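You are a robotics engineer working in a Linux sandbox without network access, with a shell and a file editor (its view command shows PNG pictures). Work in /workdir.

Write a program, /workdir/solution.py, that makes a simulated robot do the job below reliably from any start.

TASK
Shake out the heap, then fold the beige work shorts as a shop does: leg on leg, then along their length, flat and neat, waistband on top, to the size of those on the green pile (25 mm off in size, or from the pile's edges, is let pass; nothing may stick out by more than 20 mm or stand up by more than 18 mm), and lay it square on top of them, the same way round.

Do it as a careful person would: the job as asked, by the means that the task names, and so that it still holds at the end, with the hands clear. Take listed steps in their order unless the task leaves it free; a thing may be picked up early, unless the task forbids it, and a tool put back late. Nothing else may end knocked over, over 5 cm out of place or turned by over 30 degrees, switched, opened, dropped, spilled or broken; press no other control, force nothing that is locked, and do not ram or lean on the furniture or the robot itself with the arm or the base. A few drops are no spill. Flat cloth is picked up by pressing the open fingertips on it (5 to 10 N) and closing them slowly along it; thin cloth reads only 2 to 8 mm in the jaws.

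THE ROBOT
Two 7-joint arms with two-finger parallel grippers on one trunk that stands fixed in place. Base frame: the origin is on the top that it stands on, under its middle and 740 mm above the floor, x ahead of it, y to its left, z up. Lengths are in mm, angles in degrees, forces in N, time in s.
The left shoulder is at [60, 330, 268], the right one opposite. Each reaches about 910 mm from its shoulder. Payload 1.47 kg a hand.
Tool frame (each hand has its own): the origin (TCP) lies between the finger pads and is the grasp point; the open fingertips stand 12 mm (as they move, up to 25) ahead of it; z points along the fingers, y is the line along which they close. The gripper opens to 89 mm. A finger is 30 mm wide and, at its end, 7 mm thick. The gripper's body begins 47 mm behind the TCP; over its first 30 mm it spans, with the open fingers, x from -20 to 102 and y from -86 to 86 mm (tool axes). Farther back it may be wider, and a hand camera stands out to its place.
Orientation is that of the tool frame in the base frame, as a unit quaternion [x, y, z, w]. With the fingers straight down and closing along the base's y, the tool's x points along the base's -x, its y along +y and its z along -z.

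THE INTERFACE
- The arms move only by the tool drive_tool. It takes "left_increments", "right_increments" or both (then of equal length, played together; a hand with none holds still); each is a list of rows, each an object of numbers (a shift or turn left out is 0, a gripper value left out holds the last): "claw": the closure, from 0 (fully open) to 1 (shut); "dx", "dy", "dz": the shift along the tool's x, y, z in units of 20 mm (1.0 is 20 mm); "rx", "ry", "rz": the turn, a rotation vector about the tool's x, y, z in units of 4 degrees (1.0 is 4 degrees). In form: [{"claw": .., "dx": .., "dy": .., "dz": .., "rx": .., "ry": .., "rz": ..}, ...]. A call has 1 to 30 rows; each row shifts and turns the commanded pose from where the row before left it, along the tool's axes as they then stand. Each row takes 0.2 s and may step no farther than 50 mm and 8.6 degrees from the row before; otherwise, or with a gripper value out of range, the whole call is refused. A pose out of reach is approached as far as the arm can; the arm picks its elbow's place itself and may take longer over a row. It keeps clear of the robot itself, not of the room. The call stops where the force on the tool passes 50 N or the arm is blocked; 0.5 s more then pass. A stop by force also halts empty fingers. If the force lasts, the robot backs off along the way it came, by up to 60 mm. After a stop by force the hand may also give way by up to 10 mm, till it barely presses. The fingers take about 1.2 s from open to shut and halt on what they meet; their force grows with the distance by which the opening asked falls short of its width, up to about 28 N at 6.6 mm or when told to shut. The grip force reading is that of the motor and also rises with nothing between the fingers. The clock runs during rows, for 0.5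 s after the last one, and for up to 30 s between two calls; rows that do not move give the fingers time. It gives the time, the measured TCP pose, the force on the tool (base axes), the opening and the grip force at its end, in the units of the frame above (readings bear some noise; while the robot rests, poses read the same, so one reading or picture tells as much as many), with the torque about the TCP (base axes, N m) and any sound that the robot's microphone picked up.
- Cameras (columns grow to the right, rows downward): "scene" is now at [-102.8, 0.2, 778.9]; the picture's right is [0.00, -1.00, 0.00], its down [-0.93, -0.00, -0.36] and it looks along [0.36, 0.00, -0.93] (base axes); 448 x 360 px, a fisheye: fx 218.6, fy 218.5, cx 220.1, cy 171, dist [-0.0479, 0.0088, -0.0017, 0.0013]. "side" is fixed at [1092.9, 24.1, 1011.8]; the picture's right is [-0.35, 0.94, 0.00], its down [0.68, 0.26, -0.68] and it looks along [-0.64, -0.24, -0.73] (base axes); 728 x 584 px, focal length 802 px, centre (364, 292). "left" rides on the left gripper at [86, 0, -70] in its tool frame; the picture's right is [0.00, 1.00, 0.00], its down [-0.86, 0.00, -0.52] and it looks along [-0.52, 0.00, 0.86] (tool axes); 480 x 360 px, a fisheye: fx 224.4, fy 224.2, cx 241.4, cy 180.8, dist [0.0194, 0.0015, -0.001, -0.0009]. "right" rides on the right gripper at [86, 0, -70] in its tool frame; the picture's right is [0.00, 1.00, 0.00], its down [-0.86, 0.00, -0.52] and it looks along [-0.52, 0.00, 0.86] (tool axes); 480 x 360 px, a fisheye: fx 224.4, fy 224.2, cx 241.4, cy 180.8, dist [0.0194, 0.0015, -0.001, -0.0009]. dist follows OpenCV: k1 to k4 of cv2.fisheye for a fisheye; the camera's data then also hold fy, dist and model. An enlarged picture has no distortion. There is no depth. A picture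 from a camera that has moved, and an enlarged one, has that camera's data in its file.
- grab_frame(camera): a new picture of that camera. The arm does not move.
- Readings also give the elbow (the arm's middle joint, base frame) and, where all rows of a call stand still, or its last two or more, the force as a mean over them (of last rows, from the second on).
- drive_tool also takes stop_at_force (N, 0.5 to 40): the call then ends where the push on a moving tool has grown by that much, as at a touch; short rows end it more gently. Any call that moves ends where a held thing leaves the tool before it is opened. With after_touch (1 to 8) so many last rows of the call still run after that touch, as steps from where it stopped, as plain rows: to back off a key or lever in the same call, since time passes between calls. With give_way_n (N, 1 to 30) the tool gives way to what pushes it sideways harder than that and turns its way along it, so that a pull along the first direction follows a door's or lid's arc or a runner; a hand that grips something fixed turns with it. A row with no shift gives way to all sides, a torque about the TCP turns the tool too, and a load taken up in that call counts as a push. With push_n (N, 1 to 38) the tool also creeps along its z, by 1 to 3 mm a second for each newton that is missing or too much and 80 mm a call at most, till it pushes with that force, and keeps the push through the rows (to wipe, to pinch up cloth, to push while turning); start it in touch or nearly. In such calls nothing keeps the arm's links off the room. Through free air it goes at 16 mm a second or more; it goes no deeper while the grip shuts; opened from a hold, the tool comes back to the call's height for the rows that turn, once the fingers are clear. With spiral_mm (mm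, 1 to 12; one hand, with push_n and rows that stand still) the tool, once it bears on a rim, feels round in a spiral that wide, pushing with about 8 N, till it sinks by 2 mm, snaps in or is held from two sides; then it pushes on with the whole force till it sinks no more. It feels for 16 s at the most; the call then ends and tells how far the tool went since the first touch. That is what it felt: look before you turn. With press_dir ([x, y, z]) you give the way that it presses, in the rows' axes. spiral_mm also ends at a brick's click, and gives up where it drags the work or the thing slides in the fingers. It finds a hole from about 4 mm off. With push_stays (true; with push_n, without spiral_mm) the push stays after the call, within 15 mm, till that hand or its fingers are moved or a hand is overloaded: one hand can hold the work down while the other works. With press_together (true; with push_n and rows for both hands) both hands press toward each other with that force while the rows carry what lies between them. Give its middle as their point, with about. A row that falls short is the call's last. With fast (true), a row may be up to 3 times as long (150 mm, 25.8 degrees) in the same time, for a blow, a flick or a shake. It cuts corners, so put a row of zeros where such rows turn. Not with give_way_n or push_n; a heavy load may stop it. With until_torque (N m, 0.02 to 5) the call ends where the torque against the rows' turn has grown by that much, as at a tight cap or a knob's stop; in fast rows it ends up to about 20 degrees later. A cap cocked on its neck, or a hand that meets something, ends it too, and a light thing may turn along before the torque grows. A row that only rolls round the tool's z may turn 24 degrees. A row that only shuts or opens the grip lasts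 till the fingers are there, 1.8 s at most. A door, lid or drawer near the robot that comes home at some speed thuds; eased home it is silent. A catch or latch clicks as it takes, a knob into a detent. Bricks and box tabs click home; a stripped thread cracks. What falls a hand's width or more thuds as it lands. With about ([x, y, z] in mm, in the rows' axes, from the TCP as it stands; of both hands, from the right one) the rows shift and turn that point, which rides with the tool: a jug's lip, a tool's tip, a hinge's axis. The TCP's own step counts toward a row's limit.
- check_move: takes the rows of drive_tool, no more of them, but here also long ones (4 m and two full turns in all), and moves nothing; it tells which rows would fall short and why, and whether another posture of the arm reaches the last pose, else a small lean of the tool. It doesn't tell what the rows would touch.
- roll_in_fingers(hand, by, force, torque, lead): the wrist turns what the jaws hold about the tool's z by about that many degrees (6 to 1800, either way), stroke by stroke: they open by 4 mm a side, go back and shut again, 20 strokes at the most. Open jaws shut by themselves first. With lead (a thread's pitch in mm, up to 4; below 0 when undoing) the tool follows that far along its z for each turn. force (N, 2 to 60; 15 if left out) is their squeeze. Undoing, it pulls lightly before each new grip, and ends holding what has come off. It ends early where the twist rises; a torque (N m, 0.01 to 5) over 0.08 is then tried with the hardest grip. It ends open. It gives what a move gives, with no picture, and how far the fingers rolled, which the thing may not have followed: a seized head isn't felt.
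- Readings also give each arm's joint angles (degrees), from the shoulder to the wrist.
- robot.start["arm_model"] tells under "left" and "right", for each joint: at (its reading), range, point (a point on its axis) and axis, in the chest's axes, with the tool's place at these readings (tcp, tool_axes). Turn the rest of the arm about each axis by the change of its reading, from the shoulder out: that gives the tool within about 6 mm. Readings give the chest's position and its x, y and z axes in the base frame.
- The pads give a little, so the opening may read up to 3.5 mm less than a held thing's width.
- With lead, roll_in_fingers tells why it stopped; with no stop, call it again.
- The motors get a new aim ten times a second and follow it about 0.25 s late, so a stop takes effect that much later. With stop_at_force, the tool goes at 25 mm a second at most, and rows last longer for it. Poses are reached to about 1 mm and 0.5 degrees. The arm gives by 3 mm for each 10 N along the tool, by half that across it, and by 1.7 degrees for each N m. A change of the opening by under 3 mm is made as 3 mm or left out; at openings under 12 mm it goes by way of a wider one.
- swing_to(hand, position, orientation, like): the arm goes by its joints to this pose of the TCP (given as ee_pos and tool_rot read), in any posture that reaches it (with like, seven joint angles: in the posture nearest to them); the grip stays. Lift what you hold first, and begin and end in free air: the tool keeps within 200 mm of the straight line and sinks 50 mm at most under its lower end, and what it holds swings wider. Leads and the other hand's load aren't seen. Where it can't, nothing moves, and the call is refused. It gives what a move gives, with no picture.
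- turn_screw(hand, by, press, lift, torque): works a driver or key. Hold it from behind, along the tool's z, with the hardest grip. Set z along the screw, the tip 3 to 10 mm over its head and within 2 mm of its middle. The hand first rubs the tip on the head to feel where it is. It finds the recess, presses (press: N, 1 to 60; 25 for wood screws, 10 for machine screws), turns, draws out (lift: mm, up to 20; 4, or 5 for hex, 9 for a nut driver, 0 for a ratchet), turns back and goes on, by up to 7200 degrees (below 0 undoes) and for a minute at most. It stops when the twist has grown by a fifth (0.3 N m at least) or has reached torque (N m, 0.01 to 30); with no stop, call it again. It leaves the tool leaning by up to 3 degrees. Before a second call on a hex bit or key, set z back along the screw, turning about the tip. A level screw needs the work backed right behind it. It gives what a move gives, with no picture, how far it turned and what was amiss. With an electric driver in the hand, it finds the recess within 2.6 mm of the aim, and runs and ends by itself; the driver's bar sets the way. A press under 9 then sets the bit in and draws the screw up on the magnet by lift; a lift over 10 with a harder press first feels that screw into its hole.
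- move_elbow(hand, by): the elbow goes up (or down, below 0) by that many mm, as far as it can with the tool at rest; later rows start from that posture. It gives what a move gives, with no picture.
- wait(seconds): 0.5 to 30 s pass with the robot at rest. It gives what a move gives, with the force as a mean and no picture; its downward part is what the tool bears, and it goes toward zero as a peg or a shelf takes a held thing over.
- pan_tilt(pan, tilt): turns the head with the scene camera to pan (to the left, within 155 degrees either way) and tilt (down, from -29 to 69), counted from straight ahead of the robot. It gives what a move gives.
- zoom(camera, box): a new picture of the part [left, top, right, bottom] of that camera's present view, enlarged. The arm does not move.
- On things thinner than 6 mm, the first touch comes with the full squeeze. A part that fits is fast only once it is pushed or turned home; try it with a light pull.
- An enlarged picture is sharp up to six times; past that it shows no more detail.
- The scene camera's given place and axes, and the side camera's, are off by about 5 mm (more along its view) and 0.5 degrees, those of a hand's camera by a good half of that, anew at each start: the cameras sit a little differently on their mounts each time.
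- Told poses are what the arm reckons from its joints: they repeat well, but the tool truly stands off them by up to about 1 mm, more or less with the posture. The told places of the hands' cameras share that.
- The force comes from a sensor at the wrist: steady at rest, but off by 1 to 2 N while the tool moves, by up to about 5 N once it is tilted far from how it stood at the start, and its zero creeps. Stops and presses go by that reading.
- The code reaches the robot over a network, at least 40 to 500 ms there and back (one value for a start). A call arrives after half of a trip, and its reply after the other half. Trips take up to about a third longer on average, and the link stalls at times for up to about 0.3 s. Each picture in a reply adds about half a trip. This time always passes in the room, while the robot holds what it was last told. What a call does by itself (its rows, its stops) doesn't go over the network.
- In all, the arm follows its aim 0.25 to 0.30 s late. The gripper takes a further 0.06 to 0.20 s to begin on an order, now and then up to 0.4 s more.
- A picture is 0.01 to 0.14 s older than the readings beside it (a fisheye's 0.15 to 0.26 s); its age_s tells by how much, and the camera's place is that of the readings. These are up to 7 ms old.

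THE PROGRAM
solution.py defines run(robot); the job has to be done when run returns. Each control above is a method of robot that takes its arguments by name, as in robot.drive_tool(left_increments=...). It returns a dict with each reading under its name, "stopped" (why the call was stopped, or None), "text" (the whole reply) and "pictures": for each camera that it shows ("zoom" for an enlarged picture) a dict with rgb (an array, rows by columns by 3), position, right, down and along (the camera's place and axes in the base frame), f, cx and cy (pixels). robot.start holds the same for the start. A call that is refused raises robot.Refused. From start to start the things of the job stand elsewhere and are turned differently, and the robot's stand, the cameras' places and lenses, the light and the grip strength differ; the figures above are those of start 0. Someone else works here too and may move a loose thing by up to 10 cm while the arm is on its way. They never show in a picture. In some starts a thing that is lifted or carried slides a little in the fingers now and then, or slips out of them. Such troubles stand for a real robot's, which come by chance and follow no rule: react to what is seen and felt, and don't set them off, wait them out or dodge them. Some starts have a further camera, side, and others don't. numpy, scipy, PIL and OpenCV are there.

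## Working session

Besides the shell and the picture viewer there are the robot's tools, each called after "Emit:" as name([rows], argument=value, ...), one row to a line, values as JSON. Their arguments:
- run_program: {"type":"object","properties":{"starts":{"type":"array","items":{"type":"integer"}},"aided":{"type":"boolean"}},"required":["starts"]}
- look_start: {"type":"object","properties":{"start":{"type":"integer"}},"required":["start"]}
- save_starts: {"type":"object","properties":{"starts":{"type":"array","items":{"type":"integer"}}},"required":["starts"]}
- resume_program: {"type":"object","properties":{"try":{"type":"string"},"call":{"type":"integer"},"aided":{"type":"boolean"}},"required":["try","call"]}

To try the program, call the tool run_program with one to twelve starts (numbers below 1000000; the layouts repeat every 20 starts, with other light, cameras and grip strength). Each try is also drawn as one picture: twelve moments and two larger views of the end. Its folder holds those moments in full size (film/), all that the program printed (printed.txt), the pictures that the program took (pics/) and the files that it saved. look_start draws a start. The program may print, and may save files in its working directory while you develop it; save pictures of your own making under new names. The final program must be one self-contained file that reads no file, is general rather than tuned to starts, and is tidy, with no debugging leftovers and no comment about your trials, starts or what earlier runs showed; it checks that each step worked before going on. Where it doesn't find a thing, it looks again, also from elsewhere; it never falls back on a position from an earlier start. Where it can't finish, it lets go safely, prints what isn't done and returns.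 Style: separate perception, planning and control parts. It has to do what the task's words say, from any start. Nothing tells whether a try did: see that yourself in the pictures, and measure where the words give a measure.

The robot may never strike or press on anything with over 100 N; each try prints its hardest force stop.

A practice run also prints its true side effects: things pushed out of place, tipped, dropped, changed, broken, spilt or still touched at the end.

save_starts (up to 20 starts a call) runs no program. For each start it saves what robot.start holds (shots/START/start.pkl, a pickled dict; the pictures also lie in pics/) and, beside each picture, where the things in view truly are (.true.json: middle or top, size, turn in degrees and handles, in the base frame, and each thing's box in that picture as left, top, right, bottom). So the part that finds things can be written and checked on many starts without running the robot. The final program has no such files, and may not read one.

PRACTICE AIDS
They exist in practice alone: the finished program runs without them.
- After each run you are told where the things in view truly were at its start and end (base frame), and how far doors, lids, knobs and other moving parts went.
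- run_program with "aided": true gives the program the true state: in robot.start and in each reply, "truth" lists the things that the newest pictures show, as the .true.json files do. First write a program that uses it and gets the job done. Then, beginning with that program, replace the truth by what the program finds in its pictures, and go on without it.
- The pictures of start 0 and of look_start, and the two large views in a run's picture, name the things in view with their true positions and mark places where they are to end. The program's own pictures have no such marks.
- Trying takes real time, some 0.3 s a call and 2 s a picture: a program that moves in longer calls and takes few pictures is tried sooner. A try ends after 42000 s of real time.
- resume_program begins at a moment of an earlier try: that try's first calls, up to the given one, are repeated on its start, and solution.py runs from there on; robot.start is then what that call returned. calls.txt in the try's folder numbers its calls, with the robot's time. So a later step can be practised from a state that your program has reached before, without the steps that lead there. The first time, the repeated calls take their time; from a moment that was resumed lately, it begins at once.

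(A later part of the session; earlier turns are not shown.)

View /workdir/tmp/m1.png

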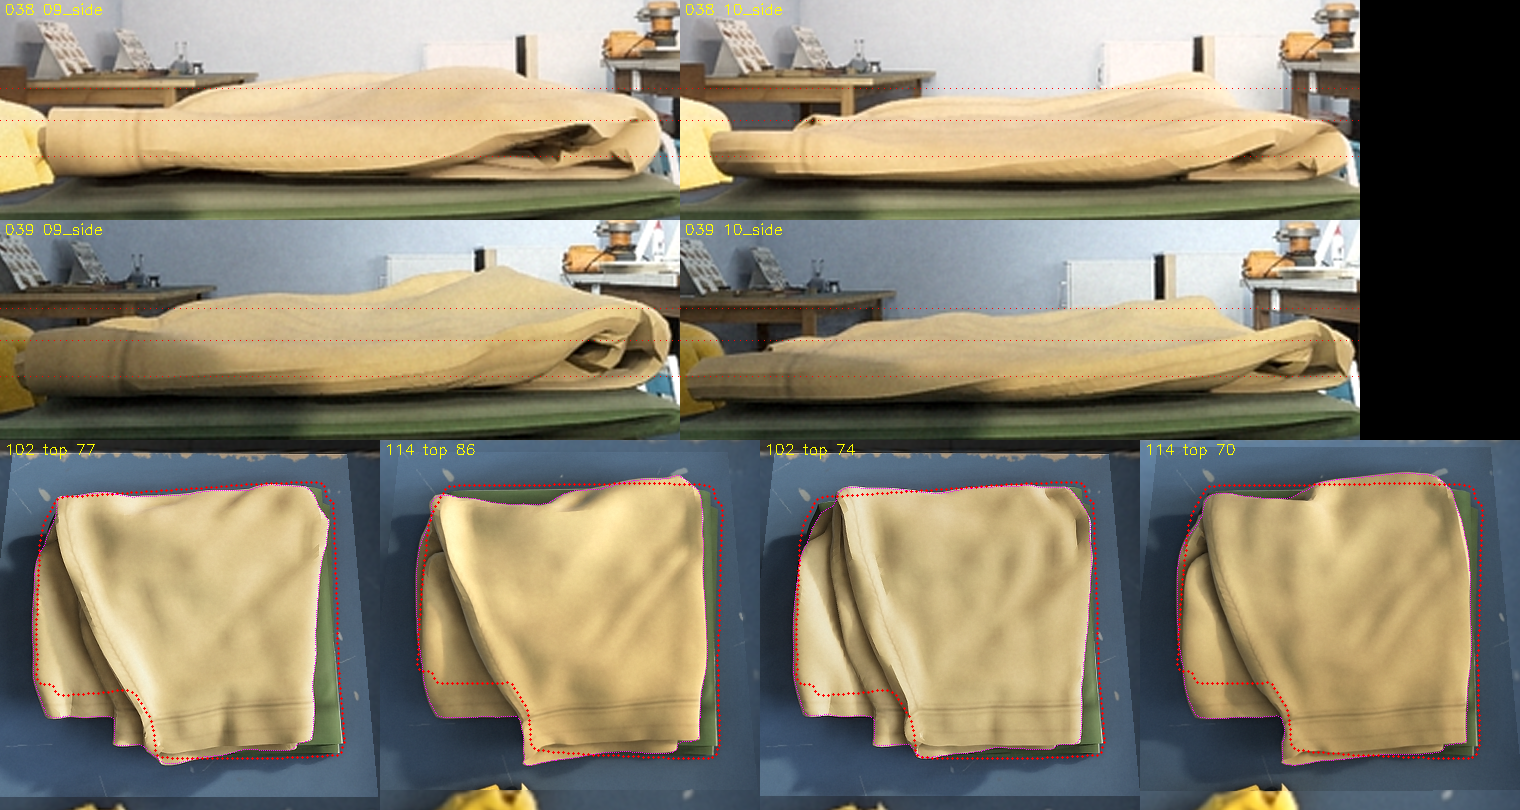

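View /workdir/tmp/m.png

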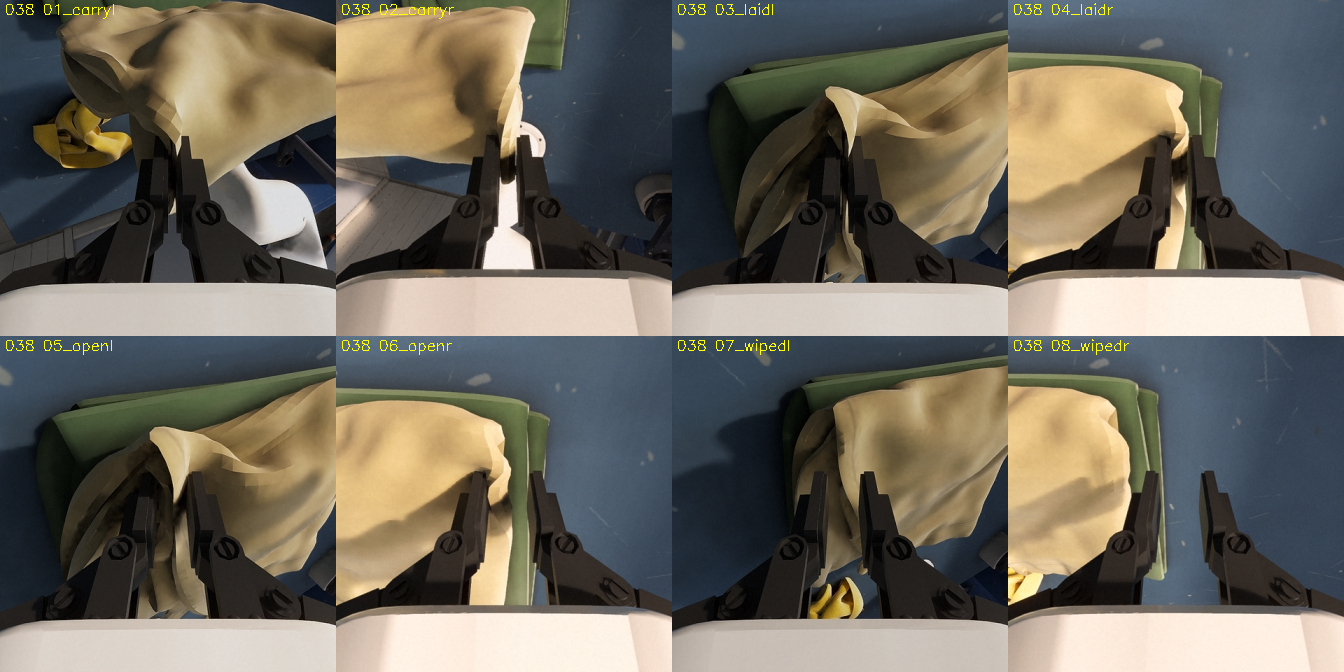

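```bash
cd /workdir; ls; wc -l dev/*.py; cat dev/mk.sh; cat dev/a_head.py
```

```text
bak
dev
pics
runs
shots
solution.py
start0
tmp
   231 dev/a_head.py
   345 dev/b_see.py
    69 dev/base0.py
    84 dev/base1.py
   168 dev/c_arms.py
    15 dev/cam.py
   140 dev/ctl.py
   555 dev/d_job.py
    16 dev/e.py
    57 dev/kin.py
    56 dev/mock.py
    13 dev/mont.py
    46 dev/see1.py
    12 dev/sh.py
     7 dev/t_guard.py
    12 dev/t_kin.py
    30 dev/v.py
    22 dev/x_cal.py
    37 dev/x_exp.py
    23 dev/x_f1.py
    22 dev/x_f2.py
    45 dev/x_flip.py
    24 dev/x_p.py
    24 dev/x_p2.py
    28 dev/x_r.py
    47 dev/z_debug.py
  2128 total
#!/bin/bash
cd /workdir/dev; cat a_head.py b_see.py c_arms.py d_job.py z_debug.py ${1:-x_exp.py} > ../solution.py; python3 -m pyflakes ../solution.py 2>/dev/null | head; python3 -c "import ast;ast.parse(open('../solution.py').read())"
from collections import namedtuple
from contextlib import suppress
from functools import partial

import cv2
import numpy as np
from scipy import ndimage as ndi
from scipy.spatial.distance import cdist
from scipy.spatial.transform import Rotation as Rot

HANDS = ('left', 'right')
BASE = {'left': np.array([60., 330.]), 'right': np.array([60., -330.])}
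WALL_Y = -480.
FINGERTIP = 25.
MOST_TWIST = 157.
HAND_OUTLINE = np.array([[0, 86, -60], [0, -86, -60], [115, 25, -70], [115, -25, -70]])
RADII = (50, 8)
SWIVELS = {'left': range(-32, 33, 8), 'right': range(-8, 57, 8), 'stretched': range(-32, 33, 8)}
SEEDS = {'left': [11, -25, 0, 115, 0, 90, 0], 'right': [-60, -40, 55, 110, 32, 96, 0], 'stretched': [30, 15, 0, 80, 0, 90, 0]}


class Setback(Exception):
    """A step did not go as it should."""


class Refusal(Setback):
    """The robot would not begin a step."""


class Miss(Setback):
    """The cloth does not come up between the fingers at this place."""


def other(hand):
    return HANDS[hand == 'left']


def unit(v):
    v = np.asarray(v, float)
    return v / (np.linalg.norm(v, axis=-1, keepdims=True) + 1e-9)


def heading(deg):
    return np.array([np.cos(np.radians(deg)), np.sin(np.radians(deg))])


def bearing(v):
    return np.degrees(np.arctan2(v[1], v[0]))


def left_of(v):
    return np.stack([-v[..., 1], v[..., 0]], -1)


def near_angle(angle, to, period=360.):
    return to + (angle - to + period / 2) % period - period / 2


def pose(xy, z, yaw, lean=(0., 0.)):
    """A hand pose. yaw: where its camera side faces; lean: where the fingers point, in degrees off the plumb line."""
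    return np.array([xy[0], xy[1], z, yaw, lean[0], lean[1]], float)


def overhang(lean):
    """From the TCP to the shut fingertips, as seen from above."""
    return FINGERTIP * np.sin(np.radians(np.linalg.norm(lean))) * unit(lean)


def reach(hand, xy, z, yaw, lean=(0., 0.)):
    """The pose with the fingertips over xy, leaning to or from the shoulder as much more as the arm needs to get there."""
    out = np.asarray(xy, float) - BASE[hand]
    given = np.dot(lean, unit(out))
    extra = np.array(sorted(np.arange(-45., 91 - given), key=abs))
    sin, cos = np.sin(np.radians(given + extra)), np.cos(np.radians(given + extra))
    wrist = np.hypot(np.linalg.norm(out) - (247 + FINGERTIP) * sin - 76 * cos, z - 268 + 247 * cos - 76 * sin)
    strain = np.maximum(0, np.maximum(wrist - 612, 200 - wrist))
    lean = lean + extra[np.argmin(strain)] * unit(out)
    return pose(xy - overhang(lean), z, np.clip(yaw, bearing(out) - MOST_TWIST, bearing(out) + MOST_TWIST), lean)


def rotation(p):
    upright = Rot.from_euler('ZY', [p[3] + 180, 180], degrees=True)
    return Rot.from_rotvec([p[5], -p[4], 0], degrees=True) * upright


def pose_of(position, quaternion, yaw_near):
    turn = Rot.from_quat(quaternion)
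    finger = turn.apply([0, 0, 1])
    lean = unit(finger[:2]) * np.degrees(np.arccos(np.clip(-finger[2], -1, 1)))
    side = (Rot.from_rotvec([-lean[1], lean[0], 0], degrees=True) * turn).apply([1, 0, 0])
    return pose(position, position[2], near_angle(bearing(side), yaw_near), lean)


def sample(ways, step, turn):
    """Cuts the hands' waypoints into equally many short steps."""
    paths = {hand: [] for hand in ways}
    for i in range(1, len(next(iter(ways.values())))):
        legs = {hand: way[i] - way[i - 1] for hand, way in ways.items()}
        n = max(max(np.linalg.norm(d[:3]) / step, (abs(d[3]) + np.linalg.norm(d[4:])) / turn) for d in legs.values())
        n = max(1, int(np.ceil(n)))
        for hand, d in legs.items():
            paths[hand] += [ways[hand][i - 1] + d * k / n for k in range(1, n + 1)]
    return paths


def gap(body, other_body):
    """How far (about mm) two arms are apart."""
    return min(cdist(own, theirs).min() - own_radius - their_radius
               for own, own_radius in zip(body, RADII) for theirs, their_radius in zip(other_body, RADII))


def off_dead_point(q):
    """How far (0 to 1) a posture is from that in which the shoulder cannot move the elbow every way."""
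    return np.hypot(np.sin(np.radians(q[1])), np.cos(np.radians(q[2])))


class Chain:
    """One arm's kinematics, to foresee where its elbow goes along a path."""

    def __init__(self, hand, start):
        model, chest = start['arm_model'][hand], np.array(start['chest position'])
        self.hand = hand
        self.points, self.axes = np.array(model['point']) + chest, unit(model['axis'])
        self.zero, self.range = np.array(model['at']), np.array(model['range'])
        self.tcp, self.tool = np.array(model['tcp']) + chest, np.array(model['tool_axes']).T

    def forward(self, q):
        turns = Rot.from_rotvec(self.axes * np.radians(q - self.zero)[:, None]).as_matrix()
        frame, shift, points, axes = np.eye(3), np.zeros(3), [], []
        for point, axis, turn in zip(self.points, self.axes, turns):
            points.append(frame @ point + shift)
            axes.append(frame @ axis)
            shift, frame = shift + frame @ (point - turn @ point), frame @ turn
        return frame @ self.tcp + shift, frame @ self.tool, np.array(points), np.array(axes)

    def yaw_guess(self, q):
        """The hand's yaw, counted on past half a turn as the last joint is."""
        tcp, tool, _, _ = self.forward(np.r_[q[:6], 0])
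        untwisted = pose_of(tcp, Rot.from_matrix(tool).as_quat(), bearing(tcp[:2] - BASE[self.hand]))
        return untwisted[3] + (q[6] if self.hand == 'left' else -q[6])

    def solve(self, q, target, rounds=3, swivel=None):
        """Least joint motion to the target, if asked with the elbow swung that far left. Gives the joints and the miss."""
        goal = rotation(target).as_matrix()
        for _ in range(rounds):
            tcp, tool, points, axes = self.forward(q)
            error = np.r_[(target[:3] - tcp) / 300, Rot.from_matrix(goal @ tool.T).as_rotvec()]
            jac = np.vstack([np.cross(axes, tcp - points).T / 300, axes.T])
            if swivel is not None:
                line = unit(points[5] - points[1])
                left = unit(np.cross([0, 0, 1], line))
                normal = heading(-swivel) @ [left, np.cross(line, left)]
                error = np.r_[error, normal @ (points[1] - points[3]) / 600]
                jac = np.vstack([jac, np.r_[np.cross(axes[:3], points[3] - points[:3]) @ normal / 600, np.zeros(4)]])
            step = np.degrees(jac.T @ np.linalg.solve(jac @ jac.T + 1e-4 * np.eye(len(jac)), error))
            q = np.clip(q + step * min(1, 20 / (np.abs(step).max() + 1e-9)), *self.range.T)
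        return q, 300 * np.linalg.norm(error[:6])

    def body(self, q):
        """Points along the arm's links, from the elbow's housing on, and round its hand."""
        tcp, tool, points, axes = self.forward(q)
        elbow, wrist = points[3], points[5]
        links = [np.linspace(elbow - 70 * axes[3], points[4], 5), np.linspace(elbow, points[4], 5), points[6],
                 np.linspace(points[1], elbow, 4), np.linspace(wrist, tcp - 110 * tool[:, 2], 3), points[1] + 125 * axes[1]]
        return np.vstack(links), tcp + HAND_OUTLINE @ tool.T

    def room(self, q):
        """How far (about mm) this posture is from the wall, the head's pole, the joints' ends and the shoulder's dead point."""
        links, hand = self.body(q)
        ends = np.minimum(q - self.range[:, 0], self.range[:, 1] - q).min()
        wall, pole = min(links[:, 1].min() - 45, hand[:, 1].min() - 10) - WALL_Y, np.hypot(*links[:11, :2].T).min() - 70
        return min(wall, pole, 16 + 120 * off_dead_point(q), links[5, 2] - 200, 8 * (ends - 3), 5 * (q[3] - 25), 5 * (q[5] + 30))

    def follow(self, q, path):
        """The postures that the arm will take along the path, and the least room among them."""
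        postures, least = [q], self.room(q)
        for target in path:
            q, miss = self.solve(q, target)
            if miss > 2:
                q, miss = self.solve(q, target, 8)
            postures.append(q)
            least = min(least, self.room(q), 100 - 20 * miss)
        return postures, least

    def postures(self, target, seed):
        """Elbow-up postures that reach the target, with the elbow at different places."""
        q = np.array(SEEDS[seed], float)
        tcp, tool, _, _ = self.forward(q)
        first = pose_of(tcp, Rot.from_matrix(tool).as_quat(), 0)
        twist = np.clip(first[3] - target[3], -170, 170)
        q[6] += twist if self.hand == 'right' else -twist
        first[3] -= twist
        swivels = SWIVELS[seed]
        for between in np.linspace(first, target, 12):
            q, _ = self.solve(q, between, 3, np.median(swivels) if seed == 'right' else None)
        return [self.solve(self.solve(q, target, 10, swivel)[0], target)[0] for swivel in swivels]

    def best_posture(self, ways, now=None, stretched=False, other_body=None):
        """The posture to begin these waypoints in, and the least room along them."""
        path = sample({self.hand: np.array([ways[0], *ways])}, 60, 15)[self.hand]
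        postures, options = self.postures(ways[0], 'stretched' if stretched else self.hand), []
        if now is not None and np.linalg.norm(self.forward(now)[0] - ways[0][:3]) < 30:
            postures += [self.solve(now + [roll, 0, -roll, 0, 0, 0, 0], ways[0], 10)[0] for roll in (-40, -25, -12, 12, 25, 40)]
        for q in postures:
            room, effort = self.follow(q, path)[1], 0
            if other_body is not None:
                room = min(room, gap(self.body(q), other_body) - 20)
            if now is not None:
                room = min(room, min(self.room(k) for k in np.linspace(now, q, 8)[1:]) + 25 + 2 * max(0, -self.room(now)))
                effort = np.abs(q - now)[:3].max()
            options.append((min(room, 60) - .05 * abs(q[4]) - .08 * effort, room, q))
        _, room, q = max(options, key=lambda option: option[0])
        return q, room


def best_pair(chains, ways, stretched):
    """The postures for both arms to begin their waypoints in, so that they keep clear of each other too."""
    paths = sample({hand: np.array(way) for hand, way in ways.items()}, 70, 20)
    options = {hand: [] for hand in HANDS}
    for hand, chain in chains.items():
        for q in chain.postures(ways[hand][0], 'stretched' if hand in stretched else hand):
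            postures, room = chain.follow(q, paths[hand])
            options[hand].append((q, room, [chain.body(k) for k in postures]))
    pairs = []
    for left, left_room, left_bodies in options['left']:
        for right, right_room, right_bodies in options['right']:
            rooms = np.minimum([left_room, right_room, min(map(gap, left_bodies, right_bodies)) - 35], 70)
            pairs.append((rooms.min() + .2 * rooms.sum() - .05 * abs(left[4]), {'left': left, 'right': right}, rooms))
    best = max(pairs, key=lambda pair: pair[0])
    log('pair_room', best[2], best[1])
    return best[1]
```

```bash
cd /workdir; cat dev/c_arms.py
```

```text
# ---------------------------------------------------------------- control

SWING_Z = 150.


class Arms:
    def __init__(self, robot):
        self.robot, self.state = robot, robot.start
        self.chains = {hand: Chain(hand, robot.start) for hand in HANDS}
        self.holding = {}       # the grips of the hands that hold the shorts, the older one first
        self.stretched = set()  # the hands that are to work with the elbow swung in

    def read(self, hand, name):
        return np.array(self.state[f'{hand}_{name}'], float)

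    def pose(self, hand, yaw_near=None):
        if yaw_near is None:
            yaw_near = self.chains[hand].yaw_guess(self.read(hand, 'joint angles'))
        return pose_of(self.read(hand, 'ee_pos'), self.read(hand, 'tool_rot'), yaw_near)

    def tip(self, hand):
        now = self.pose(hand)
        return now[:2] + overhang(now[4:])

    def span(self):
        return np.linalg.norm(self.tip('left') - self.tip('right'))

    def call(self, name, **arguments):
        try:
            self.state = getattr(self.robot, name)(**arguments)
        except self.robot.Refused as refusal:
            raise Refusal(f'{name} was refused: {refusal}')
        return self.state['stopped']

    def forget(self, hands):
        self.holding = {hand: grip for hand, grip in self.holding.items() if hand not in hands}

    def check_hold(self):
        if empty := [hand for hand in self.holding if self.read(hand, 'width') < .6]:
            self.forget(empty)
            raise Setback(f'the {empty[0]} hand has lost the shorts')

    def rows(self, hand, path):
        place, turn, rows = self.read(hand, 'ee_pos'), Rot.from_quat(self.read(hand, 'tool_rot')), []
        for target in path:
            shift = turn.inv().apply(target[:3] - place) / 20
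            spin = (turn.inv() * rotation(target)).as_rotvec(degrees=True) / 4
            rows.append(dict(zip(('dx', 'dy', 'dz', 'rx', 'ry', 'rz'), map(float, (*shift, *spin)))))
            place, turn = target[:3], rotation(target)
        return rows

    def move(self, goals, step=45., room=2., **options):
        """Straight legs through each hand's waypoints, played together. True if a touch that was asked for ended it."""
        paths = sample({hand: np.vstack([self.pose(hand), ways]) for hand, ways in goals.items()}, step, 8)
        while any(paths.values()):
            for hand, path in paths.items():
                self.make_room(hand, path, room)
            count = 30 if options else min(self.foreseeable(hand, path) for hand, path in paths.items())
            parts, paths = ({hand: path[part] for hand, path in paths.items()} for part in (np.s_[:count], np.s_[count:]))
            rows = {f'{hand}_increments': self.rows(hand, part) for hand, part in parts.items()}
            stopped = self.call('drive_tool', **rows, **options)
            self.check_hold()
            if stopped and 'stop_at_force' in options and 'as was asked' in stopped:
                return True
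            if stopped:
                raise Setback(stopped)
            for hand, part in parts.items():
                if np.linalg.norm(part[-1][:3] - self.read(hand, 'ee_pos')) > 15:
                    raise Setback(f'the {hand} arm fell short')
        return False

    def foreseeable(self, hand, path):
        """How many steps to go at once: few near the shoulder's dead point, where the elbow may stray toward the wall."""
        postures, _ = self.chains[hand].follow(self.read(hand, 'joint angles'), path[:26])
        return next((i + 4 for i, q in enumerate(postures) if hand == 'right' and off_dead_point(q) < .33), 30)

    def make_room(self, hand, path, wanted):
        """Takes another posture first, if high enough for that, where the present one lacks room along this path."""
        chain, joints = self.chains[hand], self.read(hand, 'joint angles')
        room = chain.follow(joints, sample({hand: np.array([self.pose(hand), *path])}, 45, 10)[hand])[1]
        if room < min(wanted, chain.room(joints) - 5):
            ways = [self.pose(hand), *path]
            better = self.foresee(hand, ways)[1]
            log('make_room', hand, room, better)
            if better > max(room + 10, -10) and ways[0][2] > SWING_Z:
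                with suppress(Refusal):
                    return self.swing(hand, ways)
            if room < -10:
                raise Setback(f'the {hand} arm has no room for its move')

    def foresee(self, hand, ways, others_joints=None):
        """The posture to begin these waypoints in and the least room along them, with the other arm at rest."""
        if others_joints is None:
            others_joints = self.read(other(hand), 'joint angles')
        body = self.chains[other(hand)].body(others_joints)
        return self.chains[hand].best_posture(ways, self.read(hand, 'joint angles'), hand in self.stretched, body)

    def swing(self, hand, ways, joints=None):
        if joints is None:
            joints, _ = self.foresee(hand, ways)
        stopped = self.call('swing_to', hand=hand, position=ways[0][:3].tolist(),
                            orientation=rotation(ways[0]).as_quat().tolist(), like=joints.tolist())
        if stopped:
            raise Setback(stopped)
        self.check_hold()

    def begin(self, hand, ways, joints=None):
        """Goes through free air to the first waypoint, in the posture that suits all of them."""
        self.rise([hand])
        try:
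            self.swing(hand, ways, joints)
        except Refusal:
            log('refused', hand, ways[0])
            middle = (self.pose(hand) + ways[0]) / 2
            out = middle[:2] - BASE[hand]
            self.swing(hand, [reach(hand, BASE[hand] + unit(out) * max(np.linalg.norm(out), 430), 380, middle[3])])
            try:
                self.swing(hand, ways, joints)
            except Refusal:
                self.move({hand: ways[:1]}, room=15)

    def begin_both(self, ways):
        postures = best_pair(self.chains, ways, self.stretched)
        for hand in HANDS[::-1]:
            self.begin(hand, ways[hand], postures[hand])

    def jaws(self, openings):
        self.call('drive_tool', **{f'{hand}_increments': [{'claw': float(1 - mm / 89)}] for hand, mm in openings.items()})

    def pinch(self, grips, force=7):
        """Presses the open fingertips on the cloth and closes them along it."""
        self.jaws({grip.hand: grip.bite.opening for grip in grips})
        self.move({grip.hand: grip.approach()[1:] for grip in grips})
        rows = {}
        for grip in grips:
            opening, sweep = grip.bite.opening, grip.bite.sweep
            shift = sweep * np.sign(grip.spot.inward @ heading(grip.yaw - 90)) / 160
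            closing = [{'claw': float(1 - mm / 89), 'dy': float(shift)} for mm in np.linspace(opening, 12, 9)[1:]]
            rows[f'{grip.hand}_increments'] = [{'claw': 1 - opening / 89}] * 4 + closing + [{'claw': 1.}]
        self.call('drive_tool', push_n=force, **rows)
        self.move({grip.hand: [self.pose(grip.hand) + [0, 0, 8, 0, 0, 0]] for grip in grips})
        self.tighten([grip.hand for grip in grips])
        self.holding |= {grip.hand: grip for grip in grips if self.read(grip.hand, 'width') > 1}

    def tighten(self, hands):
        """Jaws that have halted before their full squeeze are eased and shut again."""
        for _ in range(3):
            weak = [hand for hand in hands if self.read(hand, 'grasp_force') < 14]
            if not weak:
                return
            self.jaws({hand: self.read(hand, 'width') + 3 for hand in weak})
            self.jaws({hand: 0 for hand in weak})

    def release(self, hands, opening=40):
        """Opens the jaws and draws the fingers back out of the cloth."""
        self.forget(hands)
        self.jaws({hand: opening for hand in hands})
        if low := self.below(hands, SWING_Z):
            self.move({hand: [p - np.r_[rotation(p).apply([0, 0, 70]), 0, 0, 0]] for hand, p in low.items()}, 20, -np.inf)

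    def rise(self, hands, z=SWING_Z):
        if low := self.below(hands, z - 10):
            self.move({hand: [reach(hand, p[:2], z, p[3])] for hand, p in low.items()}, room=-np.inf)

    def below(self, hands, z):
        return {hand: self.pose(hand) for hand in hands if self.pose(hand)[2] < z}
```

```bash
cd /workdir; sed -n 1,290p dev/d_job.py
```

```text
# ---------------------------------------------------------------- planning

PARK = {'left': pose((330, 470), 400, 0), 'right': pose((250, -335), 850, 0, (70, 0))}
LOOKOUTS = [(445, -100), (445, 100), (480, -200), (450, 350)]
SIDE = {'left': 1, 'right': -1}
TOUCH_Z, HOVER_Z = 40., 180.
Bite = namedtuple('Bite', 'opening inset sweep tilt thickness', defaults=(0., 0., 1.))
NIP, SCOOP, PLEAT, TUFT = Bite(32., 11.), Bite(32., 10., 10., 5.), Bite(36., 24.), Bite(36., 48.)
SECOND_BITES = {NIP: SCOOP, SCOOP: PLEAT, PLEAT: TUFT}
FOLD_GRIP, FOLD_DEPTH = 224., 34.
SHORT, ONWARD = 8., 6.
VEER, AHEAD, MIDDLE = 13., 4., 122.
TENSION = 6.
TURNS = {'facing': (0, 90, 180, 30), 'averted': (180, 250, 0, 150)}
LAYING_OUT, DRAGGING = ((.3, 500), (.65, 260), (1, 45)), ((.35, 620), (.7, 480), (1, 300), (1, 45))


def natural_yaw(hand, xy):
    return bearing(np.asarray(xy) - BASE[hand])


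def viewpoint(place):
    """Where a hand's camera has this place in the middle of its picture."""
    return pose(np.asarray(place) - [110, 0], 490, 0, (15, 0))


class Grip:
    """A hand's pinch of a spot on the outline, with the jaws closing along the way into the cloth."""

    def __init__(self, hand, spot, bite=NIP, facing=None, level=0.):
        self.hand, self.spot, self.bite, self.level = hand, spot, bite, level
        natural = natural_yaw(hand, spot.tip)
        self.yaw = near_angle(near_angle(bearing(spot.inward) + 90, natural if facing is None else facing, 180), natural)

    @property
    def xy(self):
        return self.spot.tip + self.bite.inset * self.spot.inward

    def above(self, z):
        lean = self.bite.tilt * self.spot.inward
        return reach(self.hand, self.xy - (z - 28) * np.radians(lean), z + self.level, self.yaw, lean)

    def approach(self):
        """From where the hand looks at the spot, clear of the other arm's shoulder, down to the cloth."""
        away = self.xy - BASE[other(self.hand)]
        aside = unit(away) * max(0, 250 - np.linalg.norm(away))
        return [self.above(HOVER_Z) + np.r_[aside, 0, 0, 0, 0], self.above(85), self.above(TOUCH_Z)]


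class EndGrip(Grip):
    """A grip on what is taken for an end of the waistband. The hand's camera is facing along the band, or averted from it."""

    def __init__(self, hand, corner, facing=None):
        super().__init__(hand, corner, NIP, facing)
        self.camera = 'facing' if heading(self.yaw) @ corner.band > 0 else 'averted'
        self.trails = 0

    def turn(self):
        """How the hand is turned for the next trail. At first the band comes to lie on the robot's side."""
        return TURNS[self.camera][self.trails % len(TURNS[self.camera])]


def fetching_path(grip, heap):
    """Drags a corner out of the heap to where the other hand gets at it well."""
    goal = np.array([300, -20 + 50 * SIDE[grip.hand]])
    yaw = grip.yaw + near_angle(bearing(heap - goal) - bearing(grip.spot.inward), 0)
    return [grip.above(80), reach(grip.hand, goal - 30 * unit(goal - grip.xy), 80, yaw), reach(grip.hand, goal, TOUCH_Z, yaw)]


def trail_path(grip, start, edge, pile):
    """Up till the shorts hang from this hand, and down along the table, so that they trail out behind it."""
    hand, far, left = grip.hand, min(edge - 120, 520), pile.frame.origin[1]
    turn, stations = (grip.turn(), LAYING_OUT) if isinstance(grip, EndGrip) else (90, DRAGGING)
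    first, last = np.array({'left': ((far, -270), (290, min(left - 60, 210))),
                            'right': ((far, left - 100), (380, -320 if turn else -345))}[hand])
    high = np.array([420, -80])
    yaw = near_angle(bearing(last - first) + 90 * SIDE[hand], natural_yaw(hand, high)) + turn * SIDE[hand]
    return [reach(hand, (start[:2] + high) / 2, max(400, start[2]), start[3]),
            reach(hand, high, 720, yaw, (25, -25 * SIDE[hand])), reach(hand, first, 700, yaw),
            *[reach(hand, first + share * (last - first), z, yaw) for share, z in stations]]


def far_end_merit(corner, holder, scene, trails):
    """How much a corner of the trailed shorts looks like the far end of the waistband that is held at this place."""
    offset, stitches = corner.tip - holder, min(corner.stitches, 30)
    distance, expected = np.linalg.norm(offset), trails == 1 and offset @ scene.near_side(holder) > 20
    astray = 2 * max(0, 190 - distance) + max(0, distance - 350) / 4
    return stitches / 2 + min(distance - 250, 60) / 10 - max(0, corner.angle - 108) / 3 - astray - (0 if expected else 12)


class Spread:
    """Waypoints (ahead, height) of both hands with these grips on the waistband."""

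    def __init__(self, edge, pile, grips):
        self.yaws = {grip.hand: SIDE[grip.hand] * {'facing': -110, 'averted': 70}[grip.camera] for grip in grips}
        self.middle = min(-15, pile.frame.origin[1] - 305)
        waist_x = max(edge - 475, 60 + np.sqrt(max(0, 210 ** 2 - (158 + self.middle) ** 2)))
        self.hang = [(420, 560)]
        self.shake = [(490, 500), (410, 570)] * 2 + self.hang
        self.draw = [(edge + 60, 520), (edge + 50, 90), (400, 60), (waist_x, 42)]
        self.preview = self.ways(self.hang + self.shake[:1] + self.draw + [(waist_x + 10, 110)], WAIST - 20)

    def ways(self, points, span):
        return {hand: [reach(hand, (x, self.middle + side * span / 2), z, self.yaws[hand]) for x, z in points]
                for hand, side in SIDE.items()}


def turning_path(grip, frame, gap):
    """Over the frame's middle line, as a page is turned; the cloth below the hand begins `gap` off that line."""
    along, across = frame.local(grip.xy)
    turn = near_angle(-2 * (bearing(grip.spot.inward) - frame.angle - 90), 0)
    width = -across - gap
    stations = [(-.55, .58), (0, .9), (0, .88), (.55, .52), (.85, .2), (1, 0)]
    path = []
    for i, (out, up) in enumerate(stations, 1):
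        place = frame.place(along + ONWARD * i / 6, out * width + (-gap if i < 3 else gap - SHORT))
        path.append(reach(grip.hand, place, TOUCH_Z + up * (width - 15), grip.yaw + turn * i / 6))
    return path


def cross_fold_grips(lay, halved):
    """Grips on both edges of the halved shorts; the left one reaches round the edges of both legs."""
    edges = {hand: lay.frame.edge_spot(halved.rim, FOLD_GRIP, side) for hand, side in SIDE.items()}
    lower_leg = lay.frame.edge_spot(lay.scene.rim, FOLD_GRIP, 1)
    opening = np.clip((lower_leg.tip - edges['left'].tip) @ lower_leg.inward, 0, 25) + FOLD_DEPTH + 7
    both_legs = Bite(opening, inset=opening / 2 - 7, sweep=opening / 2 - 2, tilt=10., thickness=3.3)
    return [Grip('right', edges['right'], SCOOP), Grip('left', edges['left'], both_legs)]


def carrying_lean(hand, pile):
    """The hands lean apart while they carry the halved shorts."""
    return {'left': -25, 'right': 6}[hand] * pile.frame.axes[1]


def lifting_path(grip, frame, pile):
    place = frame.place(FOLD_GRIP + 10, frame.local(grip.xy)[1] - grip.bite.sweep * SIDE[grip.hand])
    return [reach(grip.hand, place, z, frame.angle, carrying_lean(grip.hand, pile) * share) for z, share in ((100, .5), (350, 1))]


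def laying_path(hand, pile, span):
    """The hanging legs touch the pile first and are drawn onto it; the waist's part comes down on top of them."""
    stations = [(40, 1, 345), (40, 1, 270), (60, 1, 225), (FOLD_GRIP - 30, .1, 100), (FOLD_GRIP + AHEAD, 0, 72)]
    return [reach(hand, pile.frame.place(along, MIDDLE + VEER * share + SIDE[hand] * span / 2), z, pile.frame.angle,
                  carrying_lean(hand, pile)) for along, share, z in stations]


def patting_rows(frame, packet):
    """Rows of pats with the left fingertips over the top layer, to and fro, from the fold to the waistband."""
    near, right, far, _ = packet.extent
    rows = []
    for i, along in enumerate(np.linspace(far - 12, near + 22, 9)):
        width = np.interp(along, (near, far - 50), (160, 245))
        places = [frame.place(along, right + across) for across in np.linspace(22, width, 6 if i < 3 else 5 if i < 6 else 4)]
        heights = (64, *[26 if i < 4 else 28] * 3, 64)
        rows.append([reach('left', xy, PILE_TOP + z, frame.angle) for xy in places[::(-1) ** i] for z in heights])
    return rows


# ---------------------------------------------------------------- the job

class Job:
    def __init__(self, robot):
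        self.robot, self.arms = robot, Arms(robot)
        self.pile = self.edge = None
        self.hold = None        # where the shorts were last held as they were laid down
        self.ends = {}          # where the hands have just left ends of the waistband
        self.tried = []         # places that were no good since the shorts last moved
        self.spreads = 0        # how often they have been spread since they were last trailed
        self.folded = False

    @property
    def anchor(self):
        """The older of the grips that hold an end of the waistband."""
        return next((grip for grip in self.arms.holding.values() if isinstance(grip, EndGrip)), None)

    # Looking

    def park(self, hand):
        if hand not in self.arms.holding and np.linalg.norm(self.arms.pose(hand) - PARK[hand]) > 10:
            self.arms.begin(hand, [PARK[hand]])

    def enlarge(self, hand, box):
        return self.robot.zoom(camera=hand, box=box)['pictures']['zoom']

    def look(self, hand, places, kind):
        """Looks down on these places in turn, till what is sought is in sight. Gives it and the wide picture."""
        self.park(other(hand))
        for place in places:
            self.arms.begin(hand, [viewpoint(place)])
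            self.arms.jaws({hand: 80})
            wide = self.robot.grab_frame(camera=hand)['pictures'][hand]
            try:
                return kind([wide] + [self.enlarge(hand, box) for box in tiles(wide, kind([wide]).points)]), wide
            except Setback as setback:
                missing = setback
        raise missing

    def survey(self):
        hand = 'left' if 'right' in self.arms.holding else 'right'
        held = [self.arms.tip(holder) for holder in self.arms.holding]
        scene, wide = self.look(hand, LOOKOUTS, partial(Scene, hands=held))
        self.edge = self.edge or scene.edge
        scene.corners = [corner for corner in scene.corners if corner.tip[0] < self.edge - 5
                         and all(np.linalg.norm(corner.tip - xy) > 150 for xy in held)]
        for corner in scene.corners:
            corner.examine(self.enlarge(hand, box_round(wide, corner.tip + 30 * corner.inward, 65)))
        note(self, scene, 'survey')
        return scene

    def find_pile(self, green):
        places = ([green.mean(0)] if len(green) else []) + [(450, 450), (450, 200)]
        self.pile, _ = self.look('left', places, Pile)
        log('pile', self.pile.frame.origin, self.pile.frame.angle, self.pile.extent)

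    def look_at_packet(self, aside=0):
        packet, _ = self.look('left', [self.pile.points.mean(0) - [0, aside], *LOOKOUTS], partial(Packet, self.pile))
        note(self, packet, 'packet')
        log('errors near right far left strayed', packet.errors, packet.misfit)
        return packet

    def confirm(self, grip):
        """Looks at the spot from straight above, and moves the grip to where the spot is now."""
        wide, spot = self.robot.grab_frame(camera=grip.hand)['pictures'][grip.hand], grip.spot
        scene = Scene([wide, self.enlarge(grip.hand, box_round(wide, spot.tip, 70))], 10 + grip.level, near=spot.tip)
        alike = [corner.tip for corner in scene.corners if isinstance(spot, Corner) and corner.inward @ spot.inward > .7]
        for places, most in ((alike, 25), (scene.rim, 20)):
            place = min(places, key=lambda xy: np.linalg.norm(xy - spot.tip), default=np.inf)
            if np.linalg.norm(place - spot.tip) < most:
                log('confirm', grip.hand, spot.tip, place - spot.tip, most)
                spot.tip = place
                return
        raise Setback('the shorts are not where they were')

    # Taking hold and letting go

    def take(self, grips, later):
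        """Takes these grips, in postures that suit the waypoints that follow; a pinch that gets too little is tried again."""
        arms, ways = self.arms, {grip.hand: grip.approach() + later[grip.hand] for grip in grips}
        if len(grips) == 2:
            arms.begin_both(ways)
        else:
            self.park(other(grips[0].hand))
            arms.begin(grips[0].hand, ways[grips[0].hand])
        for last in (False, False, True):
            arms.jaws({grip.hand: 70 for grip in grips})
            for grip in grips:
                self.confirm(grip)
            arms.pinch(grips)
            grips = [grip for grip in grips if grip.hand not in arms.holding
                     or not last and arms.read(grip.hand, 'width') < grip.bite.thickness]
            if not grips:
                return
            log('MISS', [(grip.hand, grip.bite, arms.read(grip.hand, 'width')) for grip in grips])
            arms.release([grip.hand for grip in grips])
            for grip in grips:
                grip.bite = SECOND_BITES.get(grip.bite, grip.bite)
            arms.move({grip.hand: grip.approach()[:1] for grip in grips})
        raise Miss('the cloth does not come up between the fingers')

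    def let_go(self, hands=HANDS, z=SWING_Z):
        self.arms.release(hands)
        self.arms.rise(hands, z)
        self.arms.stretched = set()

    def stretch(self, direction, force, most):
        """Moves the left hand away from the right one till the cloth between them is taut. Gives their distance."""
        goal = self.arms.pose('left') + np.r_[(most - self.arms.span()) * direction, 0, 0, 0, 0]
        self.arms.move({'left': [goal]}, step=10, stop_at_force=force)
        return self.arms.span()

    def recover(self, keep=True):
        """After a setback one hand at most keeps its hold; if it has lifted the shorts, it draws them out on the table."""
        arms = self.arms
        with suppress(Setback):
            arms.check_hold()
        lifted = [grip for hand, grip in arms.holding.items() if not arms.below([hand], 100)]
        trailed = [self.anchor] if self.anchor and self.anchor.trails else []
        kept = (trailed + sorted(lifted, key=lambda grip: grip is not self.anchor))[:keep]
        if busy := {*arms.holding, *arms.below(HANDS, HOVER_Z + 40)} - {grip.hand for grip in kept}:
            self.let_go(sorted(busy))
        arms.stretched = set()
        if kept and kept[0] in lifted:
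            self.trail(kept[0])

    # Shaking out

    def trail(self, grip):
        """Lifts and shakes the shorts with one hand and lays them down behind it. It holds on to an end of the waistband."""
```

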